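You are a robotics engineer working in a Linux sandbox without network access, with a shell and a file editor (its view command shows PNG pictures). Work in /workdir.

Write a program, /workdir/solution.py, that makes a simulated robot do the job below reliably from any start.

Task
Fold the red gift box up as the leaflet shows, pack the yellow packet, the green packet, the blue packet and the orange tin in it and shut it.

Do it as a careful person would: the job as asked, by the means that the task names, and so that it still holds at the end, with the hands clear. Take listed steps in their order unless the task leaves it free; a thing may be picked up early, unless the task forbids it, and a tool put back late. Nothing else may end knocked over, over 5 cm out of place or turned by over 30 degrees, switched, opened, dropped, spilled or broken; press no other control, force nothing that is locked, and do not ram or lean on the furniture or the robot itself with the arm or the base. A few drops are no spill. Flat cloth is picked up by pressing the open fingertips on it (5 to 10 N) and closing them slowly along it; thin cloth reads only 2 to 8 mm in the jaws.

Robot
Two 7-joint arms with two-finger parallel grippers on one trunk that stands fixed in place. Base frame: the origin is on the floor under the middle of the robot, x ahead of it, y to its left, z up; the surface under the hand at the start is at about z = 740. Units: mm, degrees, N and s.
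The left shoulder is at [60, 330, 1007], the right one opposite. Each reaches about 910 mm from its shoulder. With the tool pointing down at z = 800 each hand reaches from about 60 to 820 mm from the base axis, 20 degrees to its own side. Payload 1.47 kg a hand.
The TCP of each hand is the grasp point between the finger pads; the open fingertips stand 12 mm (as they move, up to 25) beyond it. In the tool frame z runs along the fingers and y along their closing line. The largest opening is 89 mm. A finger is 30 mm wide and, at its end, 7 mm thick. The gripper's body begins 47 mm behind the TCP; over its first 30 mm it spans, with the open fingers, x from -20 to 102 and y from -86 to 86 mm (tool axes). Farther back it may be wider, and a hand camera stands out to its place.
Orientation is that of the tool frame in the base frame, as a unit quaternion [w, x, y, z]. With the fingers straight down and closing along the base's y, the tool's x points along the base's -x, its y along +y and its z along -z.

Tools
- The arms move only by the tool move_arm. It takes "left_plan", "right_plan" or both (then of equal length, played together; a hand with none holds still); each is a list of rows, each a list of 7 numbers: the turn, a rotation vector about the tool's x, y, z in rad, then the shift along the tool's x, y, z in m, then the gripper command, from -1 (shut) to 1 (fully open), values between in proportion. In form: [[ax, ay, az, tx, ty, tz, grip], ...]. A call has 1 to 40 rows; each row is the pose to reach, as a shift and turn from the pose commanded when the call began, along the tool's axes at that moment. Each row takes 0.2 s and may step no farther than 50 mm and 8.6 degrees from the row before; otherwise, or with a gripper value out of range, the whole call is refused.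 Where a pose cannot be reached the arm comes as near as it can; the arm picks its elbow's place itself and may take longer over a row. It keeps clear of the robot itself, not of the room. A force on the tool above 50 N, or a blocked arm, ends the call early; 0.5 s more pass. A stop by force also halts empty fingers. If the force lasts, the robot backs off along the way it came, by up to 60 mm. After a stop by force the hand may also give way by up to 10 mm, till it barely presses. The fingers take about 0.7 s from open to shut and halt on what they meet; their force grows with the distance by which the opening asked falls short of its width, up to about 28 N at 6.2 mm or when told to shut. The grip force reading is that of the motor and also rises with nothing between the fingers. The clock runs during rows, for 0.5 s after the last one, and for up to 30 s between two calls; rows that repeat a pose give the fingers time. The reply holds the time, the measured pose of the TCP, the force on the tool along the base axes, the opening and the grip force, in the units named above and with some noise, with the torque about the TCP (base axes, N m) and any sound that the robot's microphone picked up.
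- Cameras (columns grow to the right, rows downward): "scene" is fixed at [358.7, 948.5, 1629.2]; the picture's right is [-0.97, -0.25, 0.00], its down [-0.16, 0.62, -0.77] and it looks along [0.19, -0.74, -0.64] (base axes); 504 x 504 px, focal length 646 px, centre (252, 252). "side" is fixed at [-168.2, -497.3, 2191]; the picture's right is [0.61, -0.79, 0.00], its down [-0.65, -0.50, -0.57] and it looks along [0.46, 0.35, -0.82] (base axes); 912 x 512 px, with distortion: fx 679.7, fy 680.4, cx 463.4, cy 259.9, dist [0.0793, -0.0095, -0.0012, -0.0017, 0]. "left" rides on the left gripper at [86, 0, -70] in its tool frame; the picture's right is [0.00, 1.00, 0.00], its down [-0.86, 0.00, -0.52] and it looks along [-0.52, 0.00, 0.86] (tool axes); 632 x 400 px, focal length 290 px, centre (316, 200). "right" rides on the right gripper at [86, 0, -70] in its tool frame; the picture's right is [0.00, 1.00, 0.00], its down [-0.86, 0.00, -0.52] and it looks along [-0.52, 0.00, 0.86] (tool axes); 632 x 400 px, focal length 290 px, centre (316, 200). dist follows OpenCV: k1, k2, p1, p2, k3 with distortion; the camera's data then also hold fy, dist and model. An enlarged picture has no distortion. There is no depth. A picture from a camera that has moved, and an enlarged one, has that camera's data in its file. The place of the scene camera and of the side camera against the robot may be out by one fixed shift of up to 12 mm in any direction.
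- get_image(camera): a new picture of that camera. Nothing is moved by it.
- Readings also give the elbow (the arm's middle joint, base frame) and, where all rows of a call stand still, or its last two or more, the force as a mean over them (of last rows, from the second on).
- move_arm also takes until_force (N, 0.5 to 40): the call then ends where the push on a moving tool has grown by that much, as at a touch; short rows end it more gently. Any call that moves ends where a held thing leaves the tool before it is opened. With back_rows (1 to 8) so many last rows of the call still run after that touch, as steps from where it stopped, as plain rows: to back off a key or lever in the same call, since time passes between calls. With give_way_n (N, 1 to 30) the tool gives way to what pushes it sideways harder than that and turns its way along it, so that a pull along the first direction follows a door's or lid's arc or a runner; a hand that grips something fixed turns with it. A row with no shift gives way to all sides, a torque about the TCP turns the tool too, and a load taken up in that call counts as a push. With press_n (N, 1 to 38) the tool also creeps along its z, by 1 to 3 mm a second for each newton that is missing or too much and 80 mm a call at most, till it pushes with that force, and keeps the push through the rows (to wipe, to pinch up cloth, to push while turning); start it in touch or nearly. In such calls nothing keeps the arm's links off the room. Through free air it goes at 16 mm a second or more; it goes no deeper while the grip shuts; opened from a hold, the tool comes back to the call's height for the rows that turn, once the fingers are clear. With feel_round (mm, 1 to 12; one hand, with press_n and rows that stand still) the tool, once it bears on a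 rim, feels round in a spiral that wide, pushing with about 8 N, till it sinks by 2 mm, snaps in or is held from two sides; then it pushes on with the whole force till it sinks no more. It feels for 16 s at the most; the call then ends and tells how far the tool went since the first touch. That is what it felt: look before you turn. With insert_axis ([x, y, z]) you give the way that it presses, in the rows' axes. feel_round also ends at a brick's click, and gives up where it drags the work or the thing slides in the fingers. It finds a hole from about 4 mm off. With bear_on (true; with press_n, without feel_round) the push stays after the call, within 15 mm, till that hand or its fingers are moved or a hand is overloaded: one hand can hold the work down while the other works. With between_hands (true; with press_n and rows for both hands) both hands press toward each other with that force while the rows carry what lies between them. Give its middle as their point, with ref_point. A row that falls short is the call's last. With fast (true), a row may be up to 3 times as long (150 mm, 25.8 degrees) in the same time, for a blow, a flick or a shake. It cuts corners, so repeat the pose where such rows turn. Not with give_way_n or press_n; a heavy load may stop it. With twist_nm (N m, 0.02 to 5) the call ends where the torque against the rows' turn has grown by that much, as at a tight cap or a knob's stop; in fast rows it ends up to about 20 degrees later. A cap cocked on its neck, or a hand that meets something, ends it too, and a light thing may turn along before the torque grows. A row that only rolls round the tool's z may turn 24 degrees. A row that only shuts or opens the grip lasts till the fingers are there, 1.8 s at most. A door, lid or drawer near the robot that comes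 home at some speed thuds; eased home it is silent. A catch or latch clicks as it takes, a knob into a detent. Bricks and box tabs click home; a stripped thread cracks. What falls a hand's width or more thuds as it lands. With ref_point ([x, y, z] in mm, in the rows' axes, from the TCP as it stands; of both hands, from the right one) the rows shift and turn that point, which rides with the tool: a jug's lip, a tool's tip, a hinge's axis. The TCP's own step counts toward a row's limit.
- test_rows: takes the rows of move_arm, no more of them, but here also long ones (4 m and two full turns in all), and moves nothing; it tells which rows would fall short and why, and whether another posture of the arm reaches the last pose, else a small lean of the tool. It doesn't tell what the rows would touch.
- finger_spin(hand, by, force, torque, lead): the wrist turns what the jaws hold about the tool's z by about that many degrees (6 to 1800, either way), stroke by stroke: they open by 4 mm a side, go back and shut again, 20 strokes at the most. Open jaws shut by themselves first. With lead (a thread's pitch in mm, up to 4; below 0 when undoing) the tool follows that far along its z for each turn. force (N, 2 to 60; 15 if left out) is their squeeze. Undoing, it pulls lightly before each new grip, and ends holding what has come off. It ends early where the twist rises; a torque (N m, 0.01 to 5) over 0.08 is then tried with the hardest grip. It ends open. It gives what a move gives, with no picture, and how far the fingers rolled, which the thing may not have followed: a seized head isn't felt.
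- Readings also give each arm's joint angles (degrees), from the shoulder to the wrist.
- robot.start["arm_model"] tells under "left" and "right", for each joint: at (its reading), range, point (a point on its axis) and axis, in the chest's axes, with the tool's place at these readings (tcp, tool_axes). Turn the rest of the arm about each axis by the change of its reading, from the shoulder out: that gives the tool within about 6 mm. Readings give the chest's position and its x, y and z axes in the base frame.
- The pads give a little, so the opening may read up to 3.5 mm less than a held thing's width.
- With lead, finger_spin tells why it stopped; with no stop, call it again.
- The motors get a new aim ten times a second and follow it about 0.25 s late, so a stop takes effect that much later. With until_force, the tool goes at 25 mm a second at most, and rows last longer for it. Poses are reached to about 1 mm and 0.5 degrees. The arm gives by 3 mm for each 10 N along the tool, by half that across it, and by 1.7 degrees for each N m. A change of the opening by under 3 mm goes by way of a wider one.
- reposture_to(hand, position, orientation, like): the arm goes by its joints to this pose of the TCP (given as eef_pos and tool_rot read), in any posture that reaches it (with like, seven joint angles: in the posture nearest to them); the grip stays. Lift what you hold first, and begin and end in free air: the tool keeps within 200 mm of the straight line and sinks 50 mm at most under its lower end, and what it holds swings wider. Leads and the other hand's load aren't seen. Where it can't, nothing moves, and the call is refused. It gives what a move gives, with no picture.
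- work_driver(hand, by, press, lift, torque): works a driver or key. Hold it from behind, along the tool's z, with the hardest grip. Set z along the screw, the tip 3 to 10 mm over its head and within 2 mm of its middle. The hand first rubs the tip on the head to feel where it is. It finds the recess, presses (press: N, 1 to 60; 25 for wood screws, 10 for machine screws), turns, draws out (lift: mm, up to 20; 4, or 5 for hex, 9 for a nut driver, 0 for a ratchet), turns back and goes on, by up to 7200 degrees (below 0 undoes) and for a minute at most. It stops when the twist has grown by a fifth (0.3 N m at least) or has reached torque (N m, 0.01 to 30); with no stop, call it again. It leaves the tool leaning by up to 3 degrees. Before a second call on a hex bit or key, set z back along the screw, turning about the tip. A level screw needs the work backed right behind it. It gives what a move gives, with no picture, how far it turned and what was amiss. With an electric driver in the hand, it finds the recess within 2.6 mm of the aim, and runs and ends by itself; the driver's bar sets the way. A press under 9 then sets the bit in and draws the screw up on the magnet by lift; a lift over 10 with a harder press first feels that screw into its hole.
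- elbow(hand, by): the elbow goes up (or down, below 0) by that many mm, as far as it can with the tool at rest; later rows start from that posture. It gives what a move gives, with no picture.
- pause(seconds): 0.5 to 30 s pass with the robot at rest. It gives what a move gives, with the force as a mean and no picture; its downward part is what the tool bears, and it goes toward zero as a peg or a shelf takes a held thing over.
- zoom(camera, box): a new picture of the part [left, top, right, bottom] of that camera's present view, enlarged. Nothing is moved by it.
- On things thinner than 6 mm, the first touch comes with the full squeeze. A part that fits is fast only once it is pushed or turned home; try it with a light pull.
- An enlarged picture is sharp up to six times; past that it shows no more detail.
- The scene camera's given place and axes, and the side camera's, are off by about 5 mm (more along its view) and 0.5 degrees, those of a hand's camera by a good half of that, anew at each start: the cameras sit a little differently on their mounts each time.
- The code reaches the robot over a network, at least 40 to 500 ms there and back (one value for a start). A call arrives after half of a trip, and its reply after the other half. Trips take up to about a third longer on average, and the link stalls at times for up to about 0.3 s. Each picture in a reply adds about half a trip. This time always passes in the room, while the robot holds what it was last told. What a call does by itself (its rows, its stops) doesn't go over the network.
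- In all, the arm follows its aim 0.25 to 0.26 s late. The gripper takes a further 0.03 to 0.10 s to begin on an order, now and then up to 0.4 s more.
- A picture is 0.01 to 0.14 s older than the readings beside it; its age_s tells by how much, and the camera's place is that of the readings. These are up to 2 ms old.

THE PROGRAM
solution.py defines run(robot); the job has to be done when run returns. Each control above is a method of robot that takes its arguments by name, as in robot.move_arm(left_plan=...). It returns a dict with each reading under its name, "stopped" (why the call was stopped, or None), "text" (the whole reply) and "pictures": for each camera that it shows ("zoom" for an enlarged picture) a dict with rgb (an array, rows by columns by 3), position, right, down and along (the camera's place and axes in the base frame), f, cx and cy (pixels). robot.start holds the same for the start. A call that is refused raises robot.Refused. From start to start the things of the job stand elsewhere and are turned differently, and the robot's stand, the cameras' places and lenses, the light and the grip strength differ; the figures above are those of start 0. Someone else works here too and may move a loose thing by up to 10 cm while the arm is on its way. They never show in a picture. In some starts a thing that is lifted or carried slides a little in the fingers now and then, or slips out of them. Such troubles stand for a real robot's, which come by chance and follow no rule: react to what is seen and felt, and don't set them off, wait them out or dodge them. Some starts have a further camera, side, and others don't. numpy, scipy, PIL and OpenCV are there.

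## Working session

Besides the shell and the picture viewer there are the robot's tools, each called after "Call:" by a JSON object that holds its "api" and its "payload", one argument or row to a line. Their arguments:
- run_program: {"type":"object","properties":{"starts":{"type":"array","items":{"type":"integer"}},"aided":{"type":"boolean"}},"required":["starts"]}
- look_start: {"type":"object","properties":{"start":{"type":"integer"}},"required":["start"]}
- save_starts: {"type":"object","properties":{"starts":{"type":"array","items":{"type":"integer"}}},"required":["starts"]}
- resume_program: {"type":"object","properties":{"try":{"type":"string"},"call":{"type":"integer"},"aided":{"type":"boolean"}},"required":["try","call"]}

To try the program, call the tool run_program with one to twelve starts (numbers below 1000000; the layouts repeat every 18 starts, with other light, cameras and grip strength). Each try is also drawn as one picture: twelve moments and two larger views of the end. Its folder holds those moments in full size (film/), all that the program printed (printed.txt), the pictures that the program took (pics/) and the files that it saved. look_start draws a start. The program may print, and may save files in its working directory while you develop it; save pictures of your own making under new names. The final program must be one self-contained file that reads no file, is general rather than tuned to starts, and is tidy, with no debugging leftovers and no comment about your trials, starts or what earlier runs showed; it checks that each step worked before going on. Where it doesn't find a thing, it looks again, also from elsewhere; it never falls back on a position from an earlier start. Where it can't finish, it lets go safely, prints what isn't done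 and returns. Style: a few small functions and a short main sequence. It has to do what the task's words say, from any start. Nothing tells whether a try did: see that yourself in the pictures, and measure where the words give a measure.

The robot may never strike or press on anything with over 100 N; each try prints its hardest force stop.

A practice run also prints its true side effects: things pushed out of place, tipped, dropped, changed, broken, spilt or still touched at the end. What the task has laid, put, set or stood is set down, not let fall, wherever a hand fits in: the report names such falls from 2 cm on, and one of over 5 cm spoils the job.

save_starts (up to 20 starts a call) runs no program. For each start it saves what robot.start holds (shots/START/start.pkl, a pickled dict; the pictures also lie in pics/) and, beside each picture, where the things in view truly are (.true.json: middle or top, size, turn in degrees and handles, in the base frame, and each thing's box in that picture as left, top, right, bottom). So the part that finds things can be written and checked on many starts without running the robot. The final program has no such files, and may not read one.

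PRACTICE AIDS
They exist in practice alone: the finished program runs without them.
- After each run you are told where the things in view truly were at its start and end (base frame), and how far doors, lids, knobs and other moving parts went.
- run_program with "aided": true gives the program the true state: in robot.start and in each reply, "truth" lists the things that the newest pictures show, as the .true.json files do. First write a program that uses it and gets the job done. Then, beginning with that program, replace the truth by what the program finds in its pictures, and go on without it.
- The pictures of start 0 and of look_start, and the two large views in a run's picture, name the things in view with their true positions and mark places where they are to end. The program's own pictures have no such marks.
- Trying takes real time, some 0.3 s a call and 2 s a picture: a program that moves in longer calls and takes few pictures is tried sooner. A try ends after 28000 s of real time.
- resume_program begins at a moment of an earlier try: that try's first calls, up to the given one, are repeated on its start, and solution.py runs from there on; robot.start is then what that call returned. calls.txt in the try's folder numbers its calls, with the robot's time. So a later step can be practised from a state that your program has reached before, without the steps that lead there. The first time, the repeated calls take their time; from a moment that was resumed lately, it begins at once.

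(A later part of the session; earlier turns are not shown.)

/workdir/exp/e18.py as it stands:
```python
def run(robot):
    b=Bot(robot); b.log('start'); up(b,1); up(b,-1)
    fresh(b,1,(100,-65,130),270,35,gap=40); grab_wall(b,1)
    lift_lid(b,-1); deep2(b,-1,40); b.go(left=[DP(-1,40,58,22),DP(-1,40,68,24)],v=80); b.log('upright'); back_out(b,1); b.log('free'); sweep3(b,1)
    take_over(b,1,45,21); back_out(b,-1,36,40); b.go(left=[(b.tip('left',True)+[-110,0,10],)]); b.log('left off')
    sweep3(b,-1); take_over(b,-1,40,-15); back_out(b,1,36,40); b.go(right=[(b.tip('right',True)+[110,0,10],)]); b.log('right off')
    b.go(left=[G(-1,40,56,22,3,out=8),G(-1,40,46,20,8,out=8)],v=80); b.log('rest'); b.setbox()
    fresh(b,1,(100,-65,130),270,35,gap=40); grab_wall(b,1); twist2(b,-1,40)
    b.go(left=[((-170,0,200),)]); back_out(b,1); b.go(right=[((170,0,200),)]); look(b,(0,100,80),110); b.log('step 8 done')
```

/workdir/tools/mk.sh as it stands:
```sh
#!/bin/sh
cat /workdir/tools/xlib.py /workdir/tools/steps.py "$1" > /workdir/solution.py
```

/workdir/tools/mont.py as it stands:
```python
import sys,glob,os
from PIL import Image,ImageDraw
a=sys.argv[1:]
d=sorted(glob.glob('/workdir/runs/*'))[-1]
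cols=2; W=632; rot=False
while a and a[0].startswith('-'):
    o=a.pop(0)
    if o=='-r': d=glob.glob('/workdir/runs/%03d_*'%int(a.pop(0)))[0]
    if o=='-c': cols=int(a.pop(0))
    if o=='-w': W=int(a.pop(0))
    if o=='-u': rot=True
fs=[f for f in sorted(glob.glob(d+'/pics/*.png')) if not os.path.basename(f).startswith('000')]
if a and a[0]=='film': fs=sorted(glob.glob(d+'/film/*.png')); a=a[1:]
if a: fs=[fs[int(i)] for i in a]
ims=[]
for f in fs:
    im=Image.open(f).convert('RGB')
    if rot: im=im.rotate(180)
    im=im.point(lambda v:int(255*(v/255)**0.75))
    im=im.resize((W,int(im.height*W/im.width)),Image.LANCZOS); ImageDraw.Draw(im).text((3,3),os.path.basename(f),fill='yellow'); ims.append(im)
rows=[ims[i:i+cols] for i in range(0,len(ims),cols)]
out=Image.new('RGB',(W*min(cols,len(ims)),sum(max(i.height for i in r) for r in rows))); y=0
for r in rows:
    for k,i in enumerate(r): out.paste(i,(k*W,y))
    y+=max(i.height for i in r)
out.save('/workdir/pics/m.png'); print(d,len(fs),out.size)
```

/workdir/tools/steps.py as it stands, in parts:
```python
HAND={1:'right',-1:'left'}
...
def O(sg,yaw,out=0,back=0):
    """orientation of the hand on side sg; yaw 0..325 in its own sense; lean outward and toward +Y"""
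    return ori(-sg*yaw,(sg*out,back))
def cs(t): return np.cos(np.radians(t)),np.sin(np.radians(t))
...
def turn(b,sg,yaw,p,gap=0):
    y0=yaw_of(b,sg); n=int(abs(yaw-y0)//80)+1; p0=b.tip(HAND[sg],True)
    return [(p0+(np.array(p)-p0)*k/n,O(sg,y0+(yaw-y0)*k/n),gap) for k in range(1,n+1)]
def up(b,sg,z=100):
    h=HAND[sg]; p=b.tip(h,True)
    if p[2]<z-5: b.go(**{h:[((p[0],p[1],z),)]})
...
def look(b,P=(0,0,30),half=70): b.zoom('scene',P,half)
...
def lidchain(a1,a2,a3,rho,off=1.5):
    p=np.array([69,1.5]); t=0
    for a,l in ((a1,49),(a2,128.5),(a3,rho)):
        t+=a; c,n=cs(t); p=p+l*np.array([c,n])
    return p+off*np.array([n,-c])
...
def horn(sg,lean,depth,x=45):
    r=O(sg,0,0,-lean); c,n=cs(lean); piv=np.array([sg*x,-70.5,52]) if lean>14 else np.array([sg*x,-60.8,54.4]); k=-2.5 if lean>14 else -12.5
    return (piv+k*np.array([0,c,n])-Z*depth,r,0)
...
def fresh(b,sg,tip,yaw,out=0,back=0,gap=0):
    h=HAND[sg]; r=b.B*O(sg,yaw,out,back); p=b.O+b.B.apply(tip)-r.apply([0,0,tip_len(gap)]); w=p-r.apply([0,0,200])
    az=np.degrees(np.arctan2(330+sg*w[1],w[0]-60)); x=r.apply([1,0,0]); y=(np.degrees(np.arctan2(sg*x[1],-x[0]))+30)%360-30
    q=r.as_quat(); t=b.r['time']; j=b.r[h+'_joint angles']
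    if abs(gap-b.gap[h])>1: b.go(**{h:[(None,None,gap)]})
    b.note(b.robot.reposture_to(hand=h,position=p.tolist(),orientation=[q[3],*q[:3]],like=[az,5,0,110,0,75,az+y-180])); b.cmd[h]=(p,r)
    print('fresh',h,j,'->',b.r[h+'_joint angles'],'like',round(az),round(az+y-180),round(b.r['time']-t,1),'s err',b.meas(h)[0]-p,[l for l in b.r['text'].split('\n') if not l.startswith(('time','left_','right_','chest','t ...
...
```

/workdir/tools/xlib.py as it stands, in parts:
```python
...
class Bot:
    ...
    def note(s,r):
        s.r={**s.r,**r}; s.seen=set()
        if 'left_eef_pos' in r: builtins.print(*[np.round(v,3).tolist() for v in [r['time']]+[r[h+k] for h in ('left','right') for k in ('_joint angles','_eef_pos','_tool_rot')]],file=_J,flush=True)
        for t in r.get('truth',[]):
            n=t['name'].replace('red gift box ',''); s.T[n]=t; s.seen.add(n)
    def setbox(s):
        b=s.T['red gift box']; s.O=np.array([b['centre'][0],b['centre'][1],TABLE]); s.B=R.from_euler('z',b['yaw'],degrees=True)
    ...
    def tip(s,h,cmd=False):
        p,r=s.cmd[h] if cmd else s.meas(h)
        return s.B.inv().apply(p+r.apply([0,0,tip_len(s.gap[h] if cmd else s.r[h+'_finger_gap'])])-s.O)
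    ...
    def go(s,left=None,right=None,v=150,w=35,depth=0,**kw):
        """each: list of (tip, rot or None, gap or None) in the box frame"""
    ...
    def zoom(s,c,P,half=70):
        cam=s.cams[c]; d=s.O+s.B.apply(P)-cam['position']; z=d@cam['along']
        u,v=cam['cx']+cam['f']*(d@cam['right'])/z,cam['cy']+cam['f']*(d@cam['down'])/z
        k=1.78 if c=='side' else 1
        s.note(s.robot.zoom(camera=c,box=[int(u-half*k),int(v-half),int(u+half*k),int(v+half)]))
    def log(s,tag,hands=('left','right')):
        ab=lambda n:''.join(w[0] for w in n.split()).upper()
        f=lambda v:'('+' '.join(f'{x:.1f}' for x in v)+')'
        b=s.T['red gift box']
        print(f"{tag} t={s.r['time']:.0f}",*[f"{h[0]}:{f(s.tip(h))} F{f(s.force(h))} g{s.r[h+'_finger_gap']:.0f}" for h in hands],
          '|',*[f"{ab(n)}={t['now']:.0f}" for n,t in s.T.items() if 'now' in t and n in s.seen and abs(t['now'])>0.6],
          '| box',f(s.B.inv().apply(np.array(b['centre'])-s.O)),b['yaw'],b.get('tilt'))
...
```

Call:
{"api": "resume_program", "payload": {
  "try": "029_start0",
  "call": 132,
  "aided": true
}}

```text
start 0: the program ran to its end; ended at 486 s after 73 calls; force stops 0; side effects: none; picture: runs/052_start0/film.png
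truly, at the start (base frame, mm): red gift box middle [554.0, 146.0, 741.0], turned -91.0 degrees; yellow packet middle [700.0, -90.0, 749.0], turned -161.0 degrees; red gift box inside top [556.0, 146.0, 743.0], turned -91.0 degrees; green packet middle [490.0, -92.0, 749.0], turned -72.0 degrees; blue packet middle [393.0, -120.0, 749.0], turned 62.0 degrees; orange tin middle [686.0, -182.0, 749.0], turned 95.0 degrees; herb basket middle [519.0, -275.0, 767.0], turned 90.0 degrees; spreader disc middle [414.0, -280.0, 748.0], turned 90.0 degrees; red gift box right front ear middle [457.0, 21.0, 741.0], turned to -0.0 degrees (shut 90.0, open 0.0); riser stem middle [634.0, -285.0, 822.0], turned 90.0 degrees; red gift box right side middle [552.0, 20.0, 741.0], turned to 0.0 degrees (shut 90.0, open 0.0); red gift box left front ear middle [461.0, 273.0, 741.0], turned to -0.0 degrees (shut 90.0, open 0.0); red gift box wall top middle [433.0, 148.0, 741.0], turned to -0.0 degrees (shut 90.0, open 0.0); red gift box front wall middle [460.0, 147.0, 741.0], turned to -0.0 degrees (shut 90.0, open 0.0); red gift box inner wall middle [405.0, 148.0, 741.0], turned to -0.0 degrees (shut 90.0, open 0.0); red tea plaque middle [384.0, -390.0, 766.0], turned -90.0 degrees
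truly, at the end (base frame, mm): red gift box middle [440.0, 148.0, 741.0], turned -90.0 degrees; yellow packet middle [700.0, -90.0, 749.0], turned -161.0 degrees; red gift box inside top [442.0, 148.0, 743.0], turned -90.0 degrees; green packet middle [490.0, -92.0, 749.0], turned -72.0 degrees; blue packet middle [393.0, -120.0, 749.0], turned 62.0 degrees; orange tin middle [686.0, -182.0, 749.0], turned 95.0 degrees; red gift box left side middle [441.0, 251.0, 766.0], turned to 88.5 degrees (shut 90.0, open 0.0); red gift box right side middle [440.0, 46.0, 766.0], turned to 88.6 degrees (shut 90.0, open 0.0); red gift box left front ear middle [375.0, 222.0, 767.0], turned to 89.6 degrees (shut 90.0, open 0.0); red gift box right lid wing middle [597.0, 52.0, 815.0], turned to 93.2 degrees (shut 90.0, open 0.0); red gift box right back ear middle [507.0, 74.0, 767.0], turned to 87.6 degrees (shut 90.0, open 0.0); red gift box left back ear middle [508.0, 223.0, 767.0], turned to 86.4 degrees (shut 90.0, open 0.0); red gift box left lid wing middle [598.0, 246.0, 815.0], turned to 87.5 degrees (shut 90.0, open 0.0); red gift box wall top middle [374.0, 149.0, 792.0], turned to 72.3 degrees (shut 90.0, open 0.0); red gift box inner wall middle [378.0, 149.0, 768.0], turned to 106.5 degrees (shut 90.0, open 0.0); red gift box front wall middle [371.0, 149.0, 766.0], turned to 89.7 degrees (shut 90.0, open 0.0)
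truly, parts that move: red gift box right front ear turns from 90 (shut) to 0 (open) degrees: -0 at the start, -0 to 90 on the way, 89.6 at the end; red gift box right side turns from 90 (shut) to 0 (open) degrees: 0 at the start, 0 to 88.8 on the way, 88.6 at the end; red gift box left front ear turns from 90 (shut) to 0 (open) degrees: -0 at the start, -0 to 90 on the way, 89.6 at the end; red gift box wall top turns from 90 (shut) to 0 (open) degrees: -0 at the start, -0 to 77 on the way, 72.3 at the end; red gift box front wall turns from 90 (shut) to 0 (open) degrees: -0 at the start, -0 to 90.5 on the way, 89.7 at the end; red gift box inner wall turns from 90 (shut) to 0 (open) degrees: -0 at the start, -0 to 106.7 on the way, 106.5 at the end; red gift box right back ear turns from 90 (shut) to 0 (open) degrees: 87.7 at the start, 87.6 to 90.1 on the way, 87.6 at the end; red gift box back wall turns from 90 (shut) to 0 (open) degrees: 0 at the start, -1.6 to 69.8 on the way, 22.8 at the end
```

```bash
cd /workdir && tools/lg | sed 's/WT=[0-9]* //; s/IW=[0-9]* //' | grep -v ^fresh
```

```text
/workdir/runs/052_start0
start t=334 l:(-168.7 -20.4 148.6) F(-0.3 -0.1 -0.3) g85 r:(76.5 103.4 102.4) F(-0.2 0.1 -0.3) g0 | | -90.0 0
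grabbed t=342 r:(23.0 -65.4 24.9) F(-0.2 -0.3 0.4) g10 | | box (0.0 0.0 2.0) -90.0 0
tilted t=344 l:(-168.3 -20.3 148.2) F(-0.2 0.6 0.1) g85 r:(24.4 -73.6 24.3) F(-0.6 -0.6 0.6) g10 | BW=-2 | box (1.0 -4.0 25.0) -90.0 20
under t=350 l:(-86.3 248.3 69.0) F(0.1 -0.3 -0.8) g0 r:(23.9 -73.4 24.1) F(0.4 0.9 0.4) g10 | | box (1.0 -4.0 25.0) -90.0 20
flat t=353 l:(-86.3 229.9 80.0) F(-0.9 0.1 -0.7) g0 r:(24.9 -65.1 24.2) F(1.5 -1.1 2.9) g10 | L=12 | box (3.0 1.0 3.0) -91.0 1
up t=358 l:(-85.8 11.8 159.7) F(0.1 1.3 0.4) g0 r:(24.6 -65.7 24.1) F(-0.4 -0.8 3.5) g10 | L=31 | box (1.0 -0.0 3.0) -90.0 1
rest t=368 l:(-135.8 206.2 113.9) F(0.1 -0.3 0.6) g0 r:(24.9 -64.9 24.1) F(1.6 -1.6 6.3) g10 | | box (2.0 1.0 2.0) -90.0 0
straddle t=371 l:(-39.5 151.0 133.8) F(0.5 0.6 -0.3) g59 | L=14 | box (2.0 1.0 1.0) -90.0 0
deep t=373 l:(-40.5 150.6 133.7) F(0.7 0.9 1.3) g3 | L=16 LF=1 | box (2.0 1.0 1.0) -90.0 0
upright t=375 l:(-39.6 83.0 154.1) F(-2.2 0.4 1.2) g3 r:(25.2 -64.9 24.0) F(2.8 -0.5 1.4) g10 | L=22 | box (3.0 1.0 1.0) -90.0 0
free t=378 l:(-39.2 83.1 153.9) F(0.6 0.5 2.5) g3 r:(64.7 -67.0 80.7) F(-0.2 0.3 0.1) g35 | L=22 | box (3.0 1.0 1.0) -90.0 0
lid [ -0.   82.3 174.9] 92.03875352280271 -0.06592854185328309
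wing 45 t=387 l:(-38.1 80.7 154.0) F(0.5 -3.9 4.0) g4 r:(128.2 71.7 117.8) F(1.4 5.6 1.4) g0 | BW=69 RLW=28 L=23 | box (-0.0 -5.0 1.0) -93.0 0
wing 90 t=388 l:(-42.3 80.7 153.2) F(-6.2 -3.3 4.0) g4 r:(112.1 58.7 117.1) F(5.7 4.1 -0.9) g0 | BW=66 RLW=74 L=24 LF=1 | box (-6.0 -9.0 1.0) -94.0 0
wing 160.0 t=389 l:(-42.6 83.9 153.4) F(-3.2 3.4 0.9) g3 r:(73.9 64.2 115.5) F(3.4 -3.2 0.3) g0 | BW=66 RLW=158 L=26 | box (1.0 -1.0 2.0) -89.0 0
top t=389 l:(-42.6 83.9 153.4) F(-3.2 3.4 0.9) g3 r:(73.9 64.2 115.5) F(3.4 -3.2 0.3) g0 | BW=66 RLW=158 L=26 | box (1.0 -1.0 2.0) -89.0 0
wing done t=397 l:(-38.9 82.9 153.7) F(0.2 0.6 0.9) g3 r:(147.5 66.4 115.4) F(-0.5 -0.6 0.0) g0 | BW=68 RLW=93 L=23 | box (3.0 -1.0 1.0) -90.0 0
straddle t=407 l:(-39.0 83.0 153.8) F(0.6 -0.9 2.1) g3 r:(44.4 81.8 152.9) F(-0.4 0.1 0.0) g36 | BW=69 RLW=93 L=23 | box (3.0 -1.0 1.0) -90.0 0
both hold t=409 l:(-38.8 82.7 153.8) F(0.1 -1.5 2.0) g3 r:(44.5 82.4 153.9) F(-1.6 0.6 0.0) g3 | BW=69 RLW=93 L=23 | box (3.0 -1.0 1.0) -90.0 0
left off t=414 l:(-157.0 81.6 203.6) F(-0.7 -0.3 -0.3) g36 r:(44.8 82.3 154.2) F(1.1 1.0 1.3) g3 | BW=70 RLW=93 L=22 | box (4.0 -1.0 2.0) -90.0 0
lid [  0.   81.5 175.2] 91.79652674903804 0.08325569605362539
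wing 45 t=423 l:(-127.5 66.6 117.0) F(-0.6 3.8 0.2) g0 r:(43.2 79.1 154.0) F(0.3 -3.7 1.7) g4 | BW=69 RLW=93 L=22 LLW=29 LF=1 | box (6.0 -7.0 1.0) -87.0 0
wing 90 t=425 l:(-108.3 53.2 116.6) F(-3.5 4.2 -0.4) g0 r:(45.6 80.0 153.5) F(4.1 -3.9 2.1) g4 | BW=68 RLW=93 L=23 LLW=77 LF=1 | box (9.0 -9.0 2.0) -87.0 0
wing 160.0 t=426 l:(-72.6 63.4 118.0) F(-2.6 -2.3 -0.9) g0 r:(47.9 84.9 153.9) F(4.3 1.9 0.8) g3 | BW=67 RLW=93 L=24 LLW=150 LF=1 | box (7.0 -0.0 2.0) -90.0 0
top t=426 l:(-72.6 63.4 118.0) F(-2.6 -2.3 -0.9) g0 r:(47.9 84.9 153.9) F(4.3 1.9 0.8) g3 | BW=67 RLW=93 L=24 LLW=150 LF=1 | box (7.0 -0.0 2.0) -90.0 0
wing done t=434 l:(-146.2 65.4 116.1) F(0.2 -0.3 -0.7) g0 r:(44.4 82.4 153.7) F(0.1 0.3 0.5) g3 | BW=69 RLW=93 L=22 LLW=88 | box (4.0 -1.0 2.0) -90.0 0
straddle t=444 l:(-39.8 81.1 189.2) F(0.4 0.1 -0.1) g36 r:(44.6 82.4 153.9) F(-1.0 -0.1 -0.2) g3 | BW=70 RLW=93 L=22 LLW=88 | box (4.0 -1.0 2.0) -90.0 0
both hold t=445 l:(-39.3 81.7 189.7) F(-2.2 -0.5 2.2) g3 r:(44.9 82.7 153.8) F(1.1 0.8 0.1) g3 | BW=70 RLW=93 L=22 LLW=88 | box (4.0 -1.0 1.0) -90.0 0
right off t=450 l:(-38.5 81.3 189.7) F(0.1 0.1 3.4) g3 r:(161.7 81.4 204.3) F(-0.7 0.2 -0.1) g36 | BW=69 RLW=93 L=22 LLW=88 | box (5.0 -2.0 1.0) -90.0 0
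rest t=452 l:(-38.2 159.0 167.8) F(-0.5 0.6 1.4) g3 r:(161.2 81.2 204.0) F(-0.4 0.3 0.3) g36 | BW=45 RLW=93 L=20 LLW=88 LF=8 | box (2.0 -3.0 3.0) -90.0 1
grabbed t=460 r:(24.6 -65.3 23.2) F(0.2 0.3 -1.5) g10 | L=20 LLW=88 LF=9 | box (0.0 1.0 3.0) -90.0 1
twisted t=463 l:(-38.9 226.3 56.5) F(-2.3 -1.9 0.0) g3 r:(25.6 -65.8 23.0) F(1.6 1.9 0.2) g10 | BW=8 L=10 LLW=88 LF=136 | box (2.0 -0.0 2.0) -91.0 1
raised t=472 l:(-39.5 104.5 176.2) F(-2.7 0.4 2.4) g3 r:(25.8 -66.1 23.0) F(0.3 -0.8 0.1) g10 | L=24 LLW=88 LF=71 | box (2.0 -0.0 2.0) -91.0 0
released t=478 l:(-48.1 109.4 189.3) F(0.0 0.4 0.4) g38 r:(24.8 -66.2 22.8) F(-0.4 0.2 -0.2) g10 | LLW=88 LF=79 | box (1.0 -0.0 2.0) -90.0 0
step 8 done t=486 l:(-170.1 -0.2 200.2) F(-0.2 0.3 -0.3) g38 r:(167.4 1.4 199.7) F(-0.3 -0.1 0.6) g37 | RLW=93 LLW=88 | box (1.0 -1.0 1.0) -90.0 0
205 486.4 s zoom
20:26:36
```

```bash
cd /workdir
cat >> tools/steps.py <<'E'
def close3(b,sg,x=50):
    h=HAND[sg]; o=HAND[-sg]; go=lambda p,**k:b.go(**{h:p},**k); og=lambda p,**k:b.go(**{o:p},**k); r=O(sg,270,15)
    up(b,-sg); fresh(b,-sg,(-sg*45,-90,120),0,0,-20); og([horn(-sg,28,-10)],w=42); og([horn(-sg,28,10)],v=15,until_force=3); b.log('touch',(o,)); og([horn(-sg,28,13),(None,)],v=20); b.log('ridge',(o,))
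    def P(a,bw=90,d=105,off=8):
        y,z=lidchain(bw,a-bw,0,0,0); c,n=cs(a); return (np.array([sg*x,y,z])+np.array([0,c,n])*(d-128.5)+np.array([0,n,-c])*(off+1),r,0)
    def T(bw,l,dy=15):
        y,z=lidchain(bw,l,0,0,0); return ((sg*x,y+dy,z-22),r,0)
    go(turn(b,sg,270,(sg*x,255,200))+[((sg*x,255,50),r)]); b.log('behind')
    go([T(15,12),T(25,16),T(39,20),T(50,24),T(62,28)],v=80); b.log('90')
    go([P(105,75,off=11),P(118,88,off=8),P(130,off=7),P(140,off=6),P(148,off=6)],v=60); look(b,(0,-60,70),40); b.log('148')
    for lean in (20,12,3): og([horn(-sg,lean,10),(None,)],w=15); b.log(f'lean {lean}')
    for a in (154,160,167):
        go([P(a,off=5),(None,)],v=20); b.log(str(a))
    look(b,(0,-60,70),40); og([horn(-sg,3,-10),horn(-sg,20,-40)],v=40); b.log('holder gone')
    for a in (174,180,184):
        go([P(a,off=4),(None,)],v=20); b.log(str(a))
    b.note(b.robot.pause(seconds=3)); go([(b.tip(h,True)+Z*12,),(None,)],v=20); b.log('eased off'); go([(b.tip(h,True)+[0,-60,90],)]); b.log('shut')
E
cat > exp/e16.py <<'E'
def run(robot):
    b=Bot(robot); b.log('start')
    close3(b,-1); b.go(left=[((-250,-60,200),)],right=[((200,-60,200),)]); b.note(b.robot.pause(seconds=30)); b.note(b.robot.pause(seconds=30)); b.go(left=[(None,)]); b.zoom('side',(0,0,40),60); b.zoom('scene',(0,0,40),60); b.log('end')
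E
tools/mk.sh exp/e16.py
```

```text
(no output)
```

Call:
{"api": "resume_program", "payload": {
  "try": "052_start0",
  "call": 205,
  "aided": true
}}

```text
start 0: the program ran to its end; ended at 595 s after 31 calls; force stops 1, the hardest at 50 N; side effects: none; picture: runs/053_start0/film.png
truly, at the start (base frame, mm): red gift box middle [554.0, 146.0, 741.0], turned -91.0 degrees; yellow packet middle [700.0, -90.0, 749.0], turned -161.0 degrees; red gift box inside top [556.0, 146.0, 743.0], turned -91.0 degrees; green packet middle [490.0, -92.0, 749.0], turned -72.0 degrees; blue packet middle [393.0, -120.0, 749.0], turned 62.0 degrees; orange tin middle [686.0, -182.0, 749.0], turned 95.0 degrees; herb basket middle [519.0, -275.0, 767.0], turned 90.0 degrees; spreader disc middle [414.0, -280.0, 748.0], turned 90.0 degrees; red gift box right front ear middle [457.0, 21.0, 741.0], turned to -0.0 degrees (shut 90.0, open 0.0); riser stem middle [634.0, -285.0, 822.0], turned 90.0 degrees; red gift box right side middle [552.0, 20.0, 741.0], turned to 0.0 degrees (shut 90.0, open 0.0); red gift box left front ear middle [461.0, 273.0, 741.0], turned to -0.0 degrees (shut 90.0, open 0.0); red gift box wall top middle [433.0, 148.0, 741.0], turned to -0.0 degrees (shut 90.0, open 0.0); red gift box front wall middle [460.0, 147.0, 741.0], turned to -0.0 degrees (shut 90.0, open 0.0); red gift box inner wall middle [405.0, 148.0, 741.0], turned to -0.0 degrees (shut 90.0, open 0.0); red tea plaque middle [384.0, -390.0, 766.0], turned -90.0 degrees
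truly, at the end (base frame, mm): red gift box middle [442.0, 130.0, 741.0], turned -90.0 degrees; yellow packet middle [700.0, -90.0, 749.0], turned -161.0 degrees; red gift box inside top [444.0, 130.0, 743.0], turned -90.0 degrees; green packet middle [490.0, -92.0, 749.0], turned -72.0 degrees; blue packet middle [393.0, -120.0, 749.0], turned 62.0 degrees; orange tin middle [686.0, -182.0, 749.0], turned 95.0 degrees; red gift box right side middle [443.0, 28.0, 766.0], turned to 88.5 degrees (shut 90.0, open 0.0); red gift box left side middle [441.0, 232.0, 766.0], turned to 88.5 degrees (shut 90.0, open 0.0); red gift box wall top middle [376.0, 130.0, 792.0], turned to 72.9 degrees (shut 90.0, open 0.0); red gift box left front ear middle [375.0, 203.0, 767.0], turned to 89.6 degrees (shut 90.0, open 0.0); red gift box right back ear middle [510.0, 56.0, 767.0], turned to 85.6 degrees (shut 90.0, open 0.0); red gift box inner wall middle [380.0, 130.0, 768.0], turned to 105.9 degrees (shut 90.0, open 0.0); red gift box front wall middle [373.0, 130.0, 766.0], turned to 89.7 degrees (shut 90.0, open 0.0); red gift box right lid wing middle [606.0, 16.0, 803.0], turned to 0.6 degrees (shut 90.0, open 0.0); red gift box left back ear middle [509.0, 206.0, 767.0], turned to 85.3 degrees (shut 90.0, open 0.0); spreader disc middle [414.0, -280.0, 748.0], turned 90.0 degrees
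truly, parts that move: red gift box right front ear turns from 90 (shut) to 0 (open) degrees: -0 at the start, -0 to 90.1 on the way, 89.6 at the end; red gift box right side turns from 90 (shut) to 0 (open) degrees: 0 at the start, 0 to 88.8 on the way, 88.5 at the end; red gift box left front ear turns from 90 (shut) to 0 (open) degrees: -0 at the start, -0 to 90.1 on the way, 89.6 at the end; red gift box wall top turns from 90 (shut) to 0 (open) degrees: -0 at the start, -0 to 77 on the way, 72.9 at the end; red gift box front wall turns from 90 (shut) to 0 (open) degrees: -0 at the start, -0 to 90.5 on the way, 89.7 at the end; red gift box inner wall turns from 90 (shut) to 0 (open) degrees: -0 at the start, -0 to 106.1 on the way, 105.9 at the end; red gift box right back ear turns from 90 (shut) to 0 (open) degrees: 87.7 at the start, 85.6 to 90.1 on the way, 85.6 at the end; red gift box back wall turns from 90 (shut) to 0 (open) degrees: 0 at the start, -1.6 to 41.9 on the way, 15.6 at the end
```

```bash
cd /workdir && tools/lg | sed 's/WT=[0-9]* //; s/IW=[0-9]* //' | grep -v ^fresh; python tools/mont.py -c 2 -w 700 | tail -1; ls runs/053*/pics/*.png
```

```text
/workdir/runs/053_start0
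start t=488 l:(-190.4 0.9 200.5) F(-0.3 -0.1 -0.1) g38 r:(148.3 2.2 199.0) F(-0.1 0.0 -0.2) g36 | LBE=85 | -90.0 0
touch t=498 r:(44.4 -73.0 49.4) F(0.1 -0.1 0.0) g0 | LBE=85 BW=16 | box (-1.0 1.0 1.0) -90.0 0
ridge t=499 r:(42.7 -70.6 49.0) F(5.0 -3.9 18.5) g0 | LBE=85 BW=16 | box (-2.0 2.0 1.0) -90.0 0
   ! left hand out of reach, approached as far as the arm can: row 8 (row 8: joint 1 at its end (1 is at the shoulder); short by 5.0 mm and 1.0 degrees)
behind t=502 l:(-81.8 199.6 197.7) F(0.5 0.2 0.1) g7 r:(42.5 -70.6 49.0) F(5.1 -2.2 19.2) g0 | LF=80 | box (-2.0 2.0 1.0) -90.0 0
   ! left hand out of reach, approached as far as the arm can: row 2 (row 2: joint 1, 6 at its end (1 is at the shoulder); short by 15.0 mm and 2.0 degrees
90 t=503 l:(-78.3 202.9 183.6) F(-0.5 -0.8 -0.4) g0 r:(42.4 -70.6 49.0) F(3.8 -1.4 18.4) g0 | LF=80 L=30 | box (-2.0 2.0 1.0) -90.0 0
148 t=508 l:(-50.2 -14.9 113.1) F(-0.6 -0.1 -0.5) g0 r:(42.2 -70.5 48.9) F(3.9 -3.0 19.1) g0 | LBE=85 BW=16 | box (-3.0 2.0 1.0) -90.0 0
lean 20 t=510 l:(-50.1 -15.0 113.2) F(-0.6 -0.1 -0.3) g0 r:(42.0 -71.1 49.9) F(2.9 -2.3 13.4) g0 | LBE=85 BW=16 | box (-3.0 2.0 1.0) -90.0 0
lean 12 t=511 l:(-50.1 -15.1 113.2) F(0.1 -0.7 0.2) g0 r:(41.7 -71.4 50.8) F(3.2 -1.4 15.5) g0 | LBE=85 BW=16 | box (-3.0 2.0 1.0) -90.0 0
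lean 3 t=513 l:(-50.1 -15.1 113.2) F(-0.8 0.2 -0.1) g0 r:(41.8 -71.7 52.6) F(1.9 -2.3 15.0) g0 | LBE=85 BW=16 | box (-3.0 2.0 1.0) -90.0 0
154 t=514 l:(-50.5 -22.4 103.4) F(0.1 -0.1 -0.5) g0 r:(41.7 -71.7 52.6) F(2.5 -1.9 15.2) g0 | LBE=85 BW=16 | box (-3.0 2.0 1.0) -90.0 0
160 t=516 l:(-48.9 -28.1 93.3) F(0.4 1.0 -0.5) g0 r:(41.7 -71.7 52.6) F(3.3 -2.9 15.3) g0 | LBE=85 BW=16 | box (-3.0 2.0 1.0) -90.0 0
167 t=517 l:(-49.1 -32.1 81.2) F(-0.6 -0.5 -0.3) g0 r:(41.7 -71.6 52.6) F(2.2 -3.2 14.7) g0 | LBE=85 BW=16 | box (-3.0 2.0 1.0) -90.0 0
holder gone t=520 l:(-49.0 -32.0 81.2) F(-0.8 -0.1 0.1) g0 r:(44.8 -71.9 91.5) F(1.2 -0.7 -0.6) g0 | LBE=85 BW=16 | box (-1.0 2.0 1.0) -90.0 0
174 t=521 l:(-49.0 -34.4 67.7) F(0.7 -0.0 0.5) g0 r:(44.6 -71.9 91.3) F(0.2 -0.8 0.1) g0 | LBE=85 BW=16 | box (-1.0 2.0 1.0) -90.0 0
180 t=523 l:(-49.5 -35.1 57.1) F(-0.8 0.4 0.2) g0 r:(44.6 -71.9 91.3) F(0.1 -0.4 0.3) g0 | LBE=85 BW=16 | box (-1.0 2.0 1.0) -90.0 0
184 t=524 l:(-49.3 -35.6 49.4) F(0.5 -0.3 -0.3) g0 r:(44.6 -71.9 91.3) F(0.4 -0.4 -0.1) g0 | LBE=85 BW=16 | box (-1.0 2.0 1.0) -90.0 0
eased off t=529 l:(-49.8 -34.6 61.5) F(-1.0 0.2 1.4) g0 r:(44.6 -71.9 91.3) F(0.3 0.8 -0.5) g0 | LBE=85 BW=16 | box (-1.0 2.0 1.0) -90.0 0
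shut t=530 l:(-48.9 -95.8 150.7) F(-0.5 0.2 0.3) g0 r:(44.6 -71.9 91.3) F(-0.2 -0.8 0.9) g0 | LBE=85 BW=16 | box (-1.0 2.0 1.0) -90.0 0
end t=595 l:(-251.6 -59.6 202.5) F(0.1 0.7 0.1) g0 r:(201.8 -57.1 200.7) F(0.4 -0.6 0.1) g0 | LBE=85 | box (-1.0 2.0 1.0) -90.0 0
236 594.9 s zoom
20:31:05
/workdir/runs/053_start0 7 (1400, 2800)
runs/053_start0/pics/244_zoom.png
runs/053_start0/pics/245_scene.png
runs/053_start0/pics/246_side.png
runs/053_start0/pics/255_zoom.png
runs/053_start0/pics/263_zoom.png
runs/053_start0/pics/277_zoom.png
runs/053_start0/pics/278_zoom.png
```

```bash
cd /workdir; cp exp/e18.py exp/e19.py; cat >> exp/e19.py <<'E'
    b.setbox(); fresh(b,-1,(-100,100,220),270,15); close3(b,-1); b.go(left=[((-250,-60,200),)],right=[((200,-60,200),)]); b.note(b.robot.pause(seconds=30)); b.go(left=[(None,)]); b.zoom('side',(0,0,40),60); b.zoom('scene',(0,0,40),60); b.log('end')
E
tools/mk.sh exp/e19.py
```

```text
(no output)
```

Call:
{"api": "resume_program", "payload": {
  "try": "029_start0",
  "call": 132,
  "aided": true
}}

```text
start 0: the program ran to its end; ended at 566 s after 103 calls; force stops 0; side effects: none; picture: runs/054_start0/film.png
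truly, at the start (base frame, mm): red gift box middle [554.0, 146.0, 741.0], turned -91.0 degrees; yellow packet middle [700.0, -90.0, 749.0], turned -161.0 degrees; red gift box inside top [556.0, 146.0, 743.0], turned -91.0 degrees; green packet middle [490.0, -92.0, 749.0], turned -72.0 degrees; blue packet middle [393.0, -120.0, 749.0], turned 62.0 degrees; orange tin middle [686.0, -182.0, 749.0], turned 95.0 degrees; herb basket middle [519.0, -275.0, 767.0], turned 90.0 degrees; spreader disc middle [414.0, -280.0, 748.0], turned 90.0 degrees; red gift box right front ear middle [457.0, 21.0, 741.0], turned to -0.0 degrees (shut 90.0, open 0.0); riser stem middle [634.0, -285.0, 822.0], turned 90.0 degrees; red gift box right side middle [552.0, 20.0, 741.0], turned to 0.0 degrees (shut 90.0, open 0.0); red gift box left front ear middle [461.0, 273.0, 741.0], turned to -0.0 degrees (shut 90.0, open 0.0); red gift box wall top middle [433.0, 148.0, 741.0], turned to -0.0 degrees (shut 90.0, open 0.0); red gift box front wall middle [460.0, 147.0, 741.0], turned to -0.0 degrees (shut 90.0, open 0.0); red gift box inner wall middle [405.0, 148.0, 741.0], turned to -0.0 degrees (shut 90.0, open 0.0); red tea plaque middle [384.0, -390.0, 766.0], turned -90.0 degrees
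truly, at the end (base frame, mm): red gift box middle [443.0, 150.0, 741.0], turned -89.0 degrees; yellow packet middle [700.0, -90.0, 749.0], turned -161.0 degrees; red gift box inside top [445.0, 150.0, 743.0], turned -89.0 degrees; green packet middle [490.0, -92.0, 749.0], turned -72.0 degrees; blue packet middle [393.0, -120.0, 749.0], turned 62.0 degrees; orange tin middle [686.0, -182.0, 749.0], turned 95.0 degrees; red gift box right lid wing middle [449.0, 54.0, 772.0], turned to 93.2 degrees (shut 90.0, open 0.0); red gift box right side middle [445.0, 48.0, 766.0], turned to 89.5 degrees (shut 90.0, open 0.0); red gift box left lid wing middle [446.0, 248.0, 772.0], turned to 87.8 degrees (shut 90.0, open 0.0); red gift box left side middle [442.0, 251.0, 766.0], turned to 89.5 degrees (shut 90.0, open 0.0); red gift box wall top middle [378.0, 149.0, 792.0], turned to 72.9 degrees (shut 90.0, open 0.0); red gift box left front ear middle [377.0, 221.0, 766.0], turned to 89.6 degrees (shut 90.0, open 0.0); red gift box right back ear middle [510.0, 76.0, 766.0], turned to 89.4 degrees (shut 90.0, open 0.0); red gift box lid middle [451.0, 150.0, 791.0], turned to 92.3 degrees (shut 90.0, open 0.0); red gift box lid flap middle [386.0, 149.0, 771.0], turned to 87.3 degrees (shut 90.0, open 0.0); red gift box inner wall middle [381.0, 149.0, 768.0], turned to 105.9 degrees (shut 90.0, open 0.0)
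truly, parts that move: red gift box right front ear turns from 90 (shut) to 0 (open) degrees: -0 at the start, -0 to 90.1 on the way, 89.6 at the end; red gift box right side turns from 90 (shut) to 0 (open) degrees: 0 at the start, 0 to 89.5 on the way, 89.5 at the end; red gift box left front ear turns from 90 (shut) to 0 (open) degrees: -0 at the start, -0 to 90.1 on the way, 89.6 at the end; red gift box wall top turns from 90 (shut) to 0 (open) degrees: -0 at the start, -0 to 77 on the way, 72.9 at the end; red gift box front wall turns from 90 (shut) to 0 (open) degrees: -0 at the start, -0 to 90.5 on the way, 89.7 at the end; red gift box inner wall turns from 90 (shut) to 0 (open) degrees: -0 at the start, -0 to 106.4 on the way, 105.9 at the end; red gift box right back ear turns from 90 (shut) to 0 (open) degrees: 87.7 at the start, 87.6 to 90.1 on the way, 89.4 at the end; red gift box back wall turns from 90 (shut) to 0 (open) degrees: 0 at the start, -1.6 to 70.1 on the way, 22.9 at the end
```

```bash
cd /workdir && tools/lg | sed 's/WT=[0-9]* //; s/IW=[0-9]* //' | grep -v ^fresh | grep -A100 'step 8 done\|!' | tail -32; ls runs/054*/pics/*.png | wc -l; n=$(ls runs/054*/pics/*.png | grep -v /000_ | wc -l); python tools/mont.py -c 2 -w 700 $((n-2)) $((n-1))
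```

```text
step 8 done t=485 l:(-170.9 -0.1 200.3) F(-0.0 -0.2 -0.1) g38 r:(168.3 1.1 199.1) F(0.2 -0.4 -0.6) g36 | RLW=93 LLW=88 | -90.0 0
touch t=498 r:(44.7 -72.4 50.3) F(-0.6 -0.5 0.5) g0 | BW=23 LLW=88 | -90.0 0
ridge t=500 r:(43.0 -70.6 49.6) F(6.5 -3.1 20.6) g0 | BW=23 LLW=88 | box (-1.0 1.0 1.0) -90.0 0
behind t=503 l:(-50.7 256.9 51.2) F(0.2 0.5 0.1) g0 r:(42.8 -70.6 49.5) F(5.7 -1.7 19.6) g0 | L=13 LLW=88 LF=98 | box (-2.0 1.0 1.0) -90.0 0
90 t=506 l:(-51.7 107.0 151.1) F(-1.1 -0.1 -0.1) g0 r:(42.4 -70.9 49.4) F(6.1 -2.9 18.9) g0 | L=22 LLW=88 LF=79 | box (-2.0 1.0 2.0) -90.0 0
148 t=510 l:(-50.3 -16.2 111.8) F(0.0 0.9 0.6) g0 r:(42.1 -71.0 49.4) F(5.3 -2.4 19.0) g0 | RLW=93 L=58 LLW=88 LF=79 | box (-2.0 1.0 2.0) -90.0 0
lean 20 t=511 l:(-50.6 -16.0 111.9) F(0.8 1.0 1.0) g0 r:(41.9 -71.2 49.9) F(5.9 -3.3 16.6) g0 | RLW=93 L=58 LLW=88 LF=79 | box (-2.0 1.0 1.0) -90.0 0
lean 12 t=513 l:(-50.7 -15.7 112.7) F(0.2 2.5 3.2) g0 r:(41.6 -71.8 50.9) F(3.3 -2.2 15.0) g0 | RLW=93 L=57 LLW=88 LF=83 | box (-2.0 1.0 1.0) -90.0 0
lean 3 t=514 l:(-50.8 -15.9 112.2) F(-1.0 3.3 1.7) g0 r:(41.8 -72.1 52.5) F(3.7 -3.3 14.4) g0 | RLW=93 L=57 LLW=88 LF=94 | box (-2.0 1.0 1.0) -90.0 0
154 t=516 l:(-50.3 -22.1 101.9) F(-0.7 1.8 1.7) g0 r:(41.7 -72.0 52.5) F(4.2 -3.7 14.9) g0 | RLW=93 L=64 LLW=88 LF=100 | box (-2.0 1.0 1.0) -90.0 0
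160 t=517 l:(-50.2 -27.6 91.9) F(0.4 0.3 0.5) g0 r:(41.7 -72.0 52.5) F(3.3 -3.6 15.8) g0 | RLW=93 L=70 LLW=88 LF=103 | box (-2.0 1.0 1.0) -90.0 0
167 t=519 l:(-51.1 -31.1 80.9) F(1.0 1.2 2.1) g0 r:(41.6 -71.9 52.5) F(3.0 -3.2 15.4) g0 | RLW=93 L=76 LLW=88 LF=101 | box (-2.0 1.0 1.0) -90.0 0
holder gone t=521 l:(-51.4 -31.1 80.7) F(0.4 0.4 1.4) g0 r:(44.9 -71.7 91.7) F(0.3 -0.2 -0.1) g0 | RLW=93 L=76 LLW=88 LF=98 | box (-3.0 1.0 1.0) -90.0 0
174 t=522 l:(-51.5 -34.3 66.9) F(-1.1 0.7 0.8) g0 r:(44.6 -71.8 91.6) F(-0.4 0.0 -0.1) g0 | L=84 LLW=88 LF=95 | box (-3.0 0.0 1.0) -89.0 0
180 t=524 l:(-51.1 -36.0 55.0) F(0.3 1.2 1.4) g0 r:(44.6 -71.9 91.6) F(0.3 0.4 0.1) g0 | L=90 LLW=88 LF=90 | box (-3.0 0.0 1.0) -89.0 0
184 t=525 l:(-50.7 -35.8 49.9) F(-2.0 0.1 5.9) g0 r:(44.6 -71.9 91.6) F(0.2 -0.1 0.1) g0 | L=93 LLW=88 LF=88 | box (-3.0 0.0 1.0) -89.0 0
eased off t=530 l:(-50.9 -36.3 60.0) F(0.9 -0.2 0.0) g0 r:(44.6 -71.9 91.6) F(0.4 -0.9 0.2) g0 | L=92 LLW=88 LF=87 | box (-3.0 -1.0 1.0) -89.0 0
shut t=532 l:(-50.9 -95.0 149.7) F(0.1 0.4 0.0) g0 r:(44.6 -71.8 91.6) F(-0.3 0.7 0.3) g0 | RLW=93 L=92 LF=87 | box (-3.0 -1.0 1.0) -89.0 0
end t=565 l:(-249.4 -62.2 202.1) F(-0.2 -0.4 0.4) g0 r:(199.8 -59.2 200.8) F(-0.1 0.0 0.5) g0 | RLW=93 L=92 LLW=88 LF=87 | box (-3.0 -1.0 1.0) -89.0 0
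235 565.4 s zoom
20:35:40
12
/workdir/runs/054_start0 2 (1400, 700)
```

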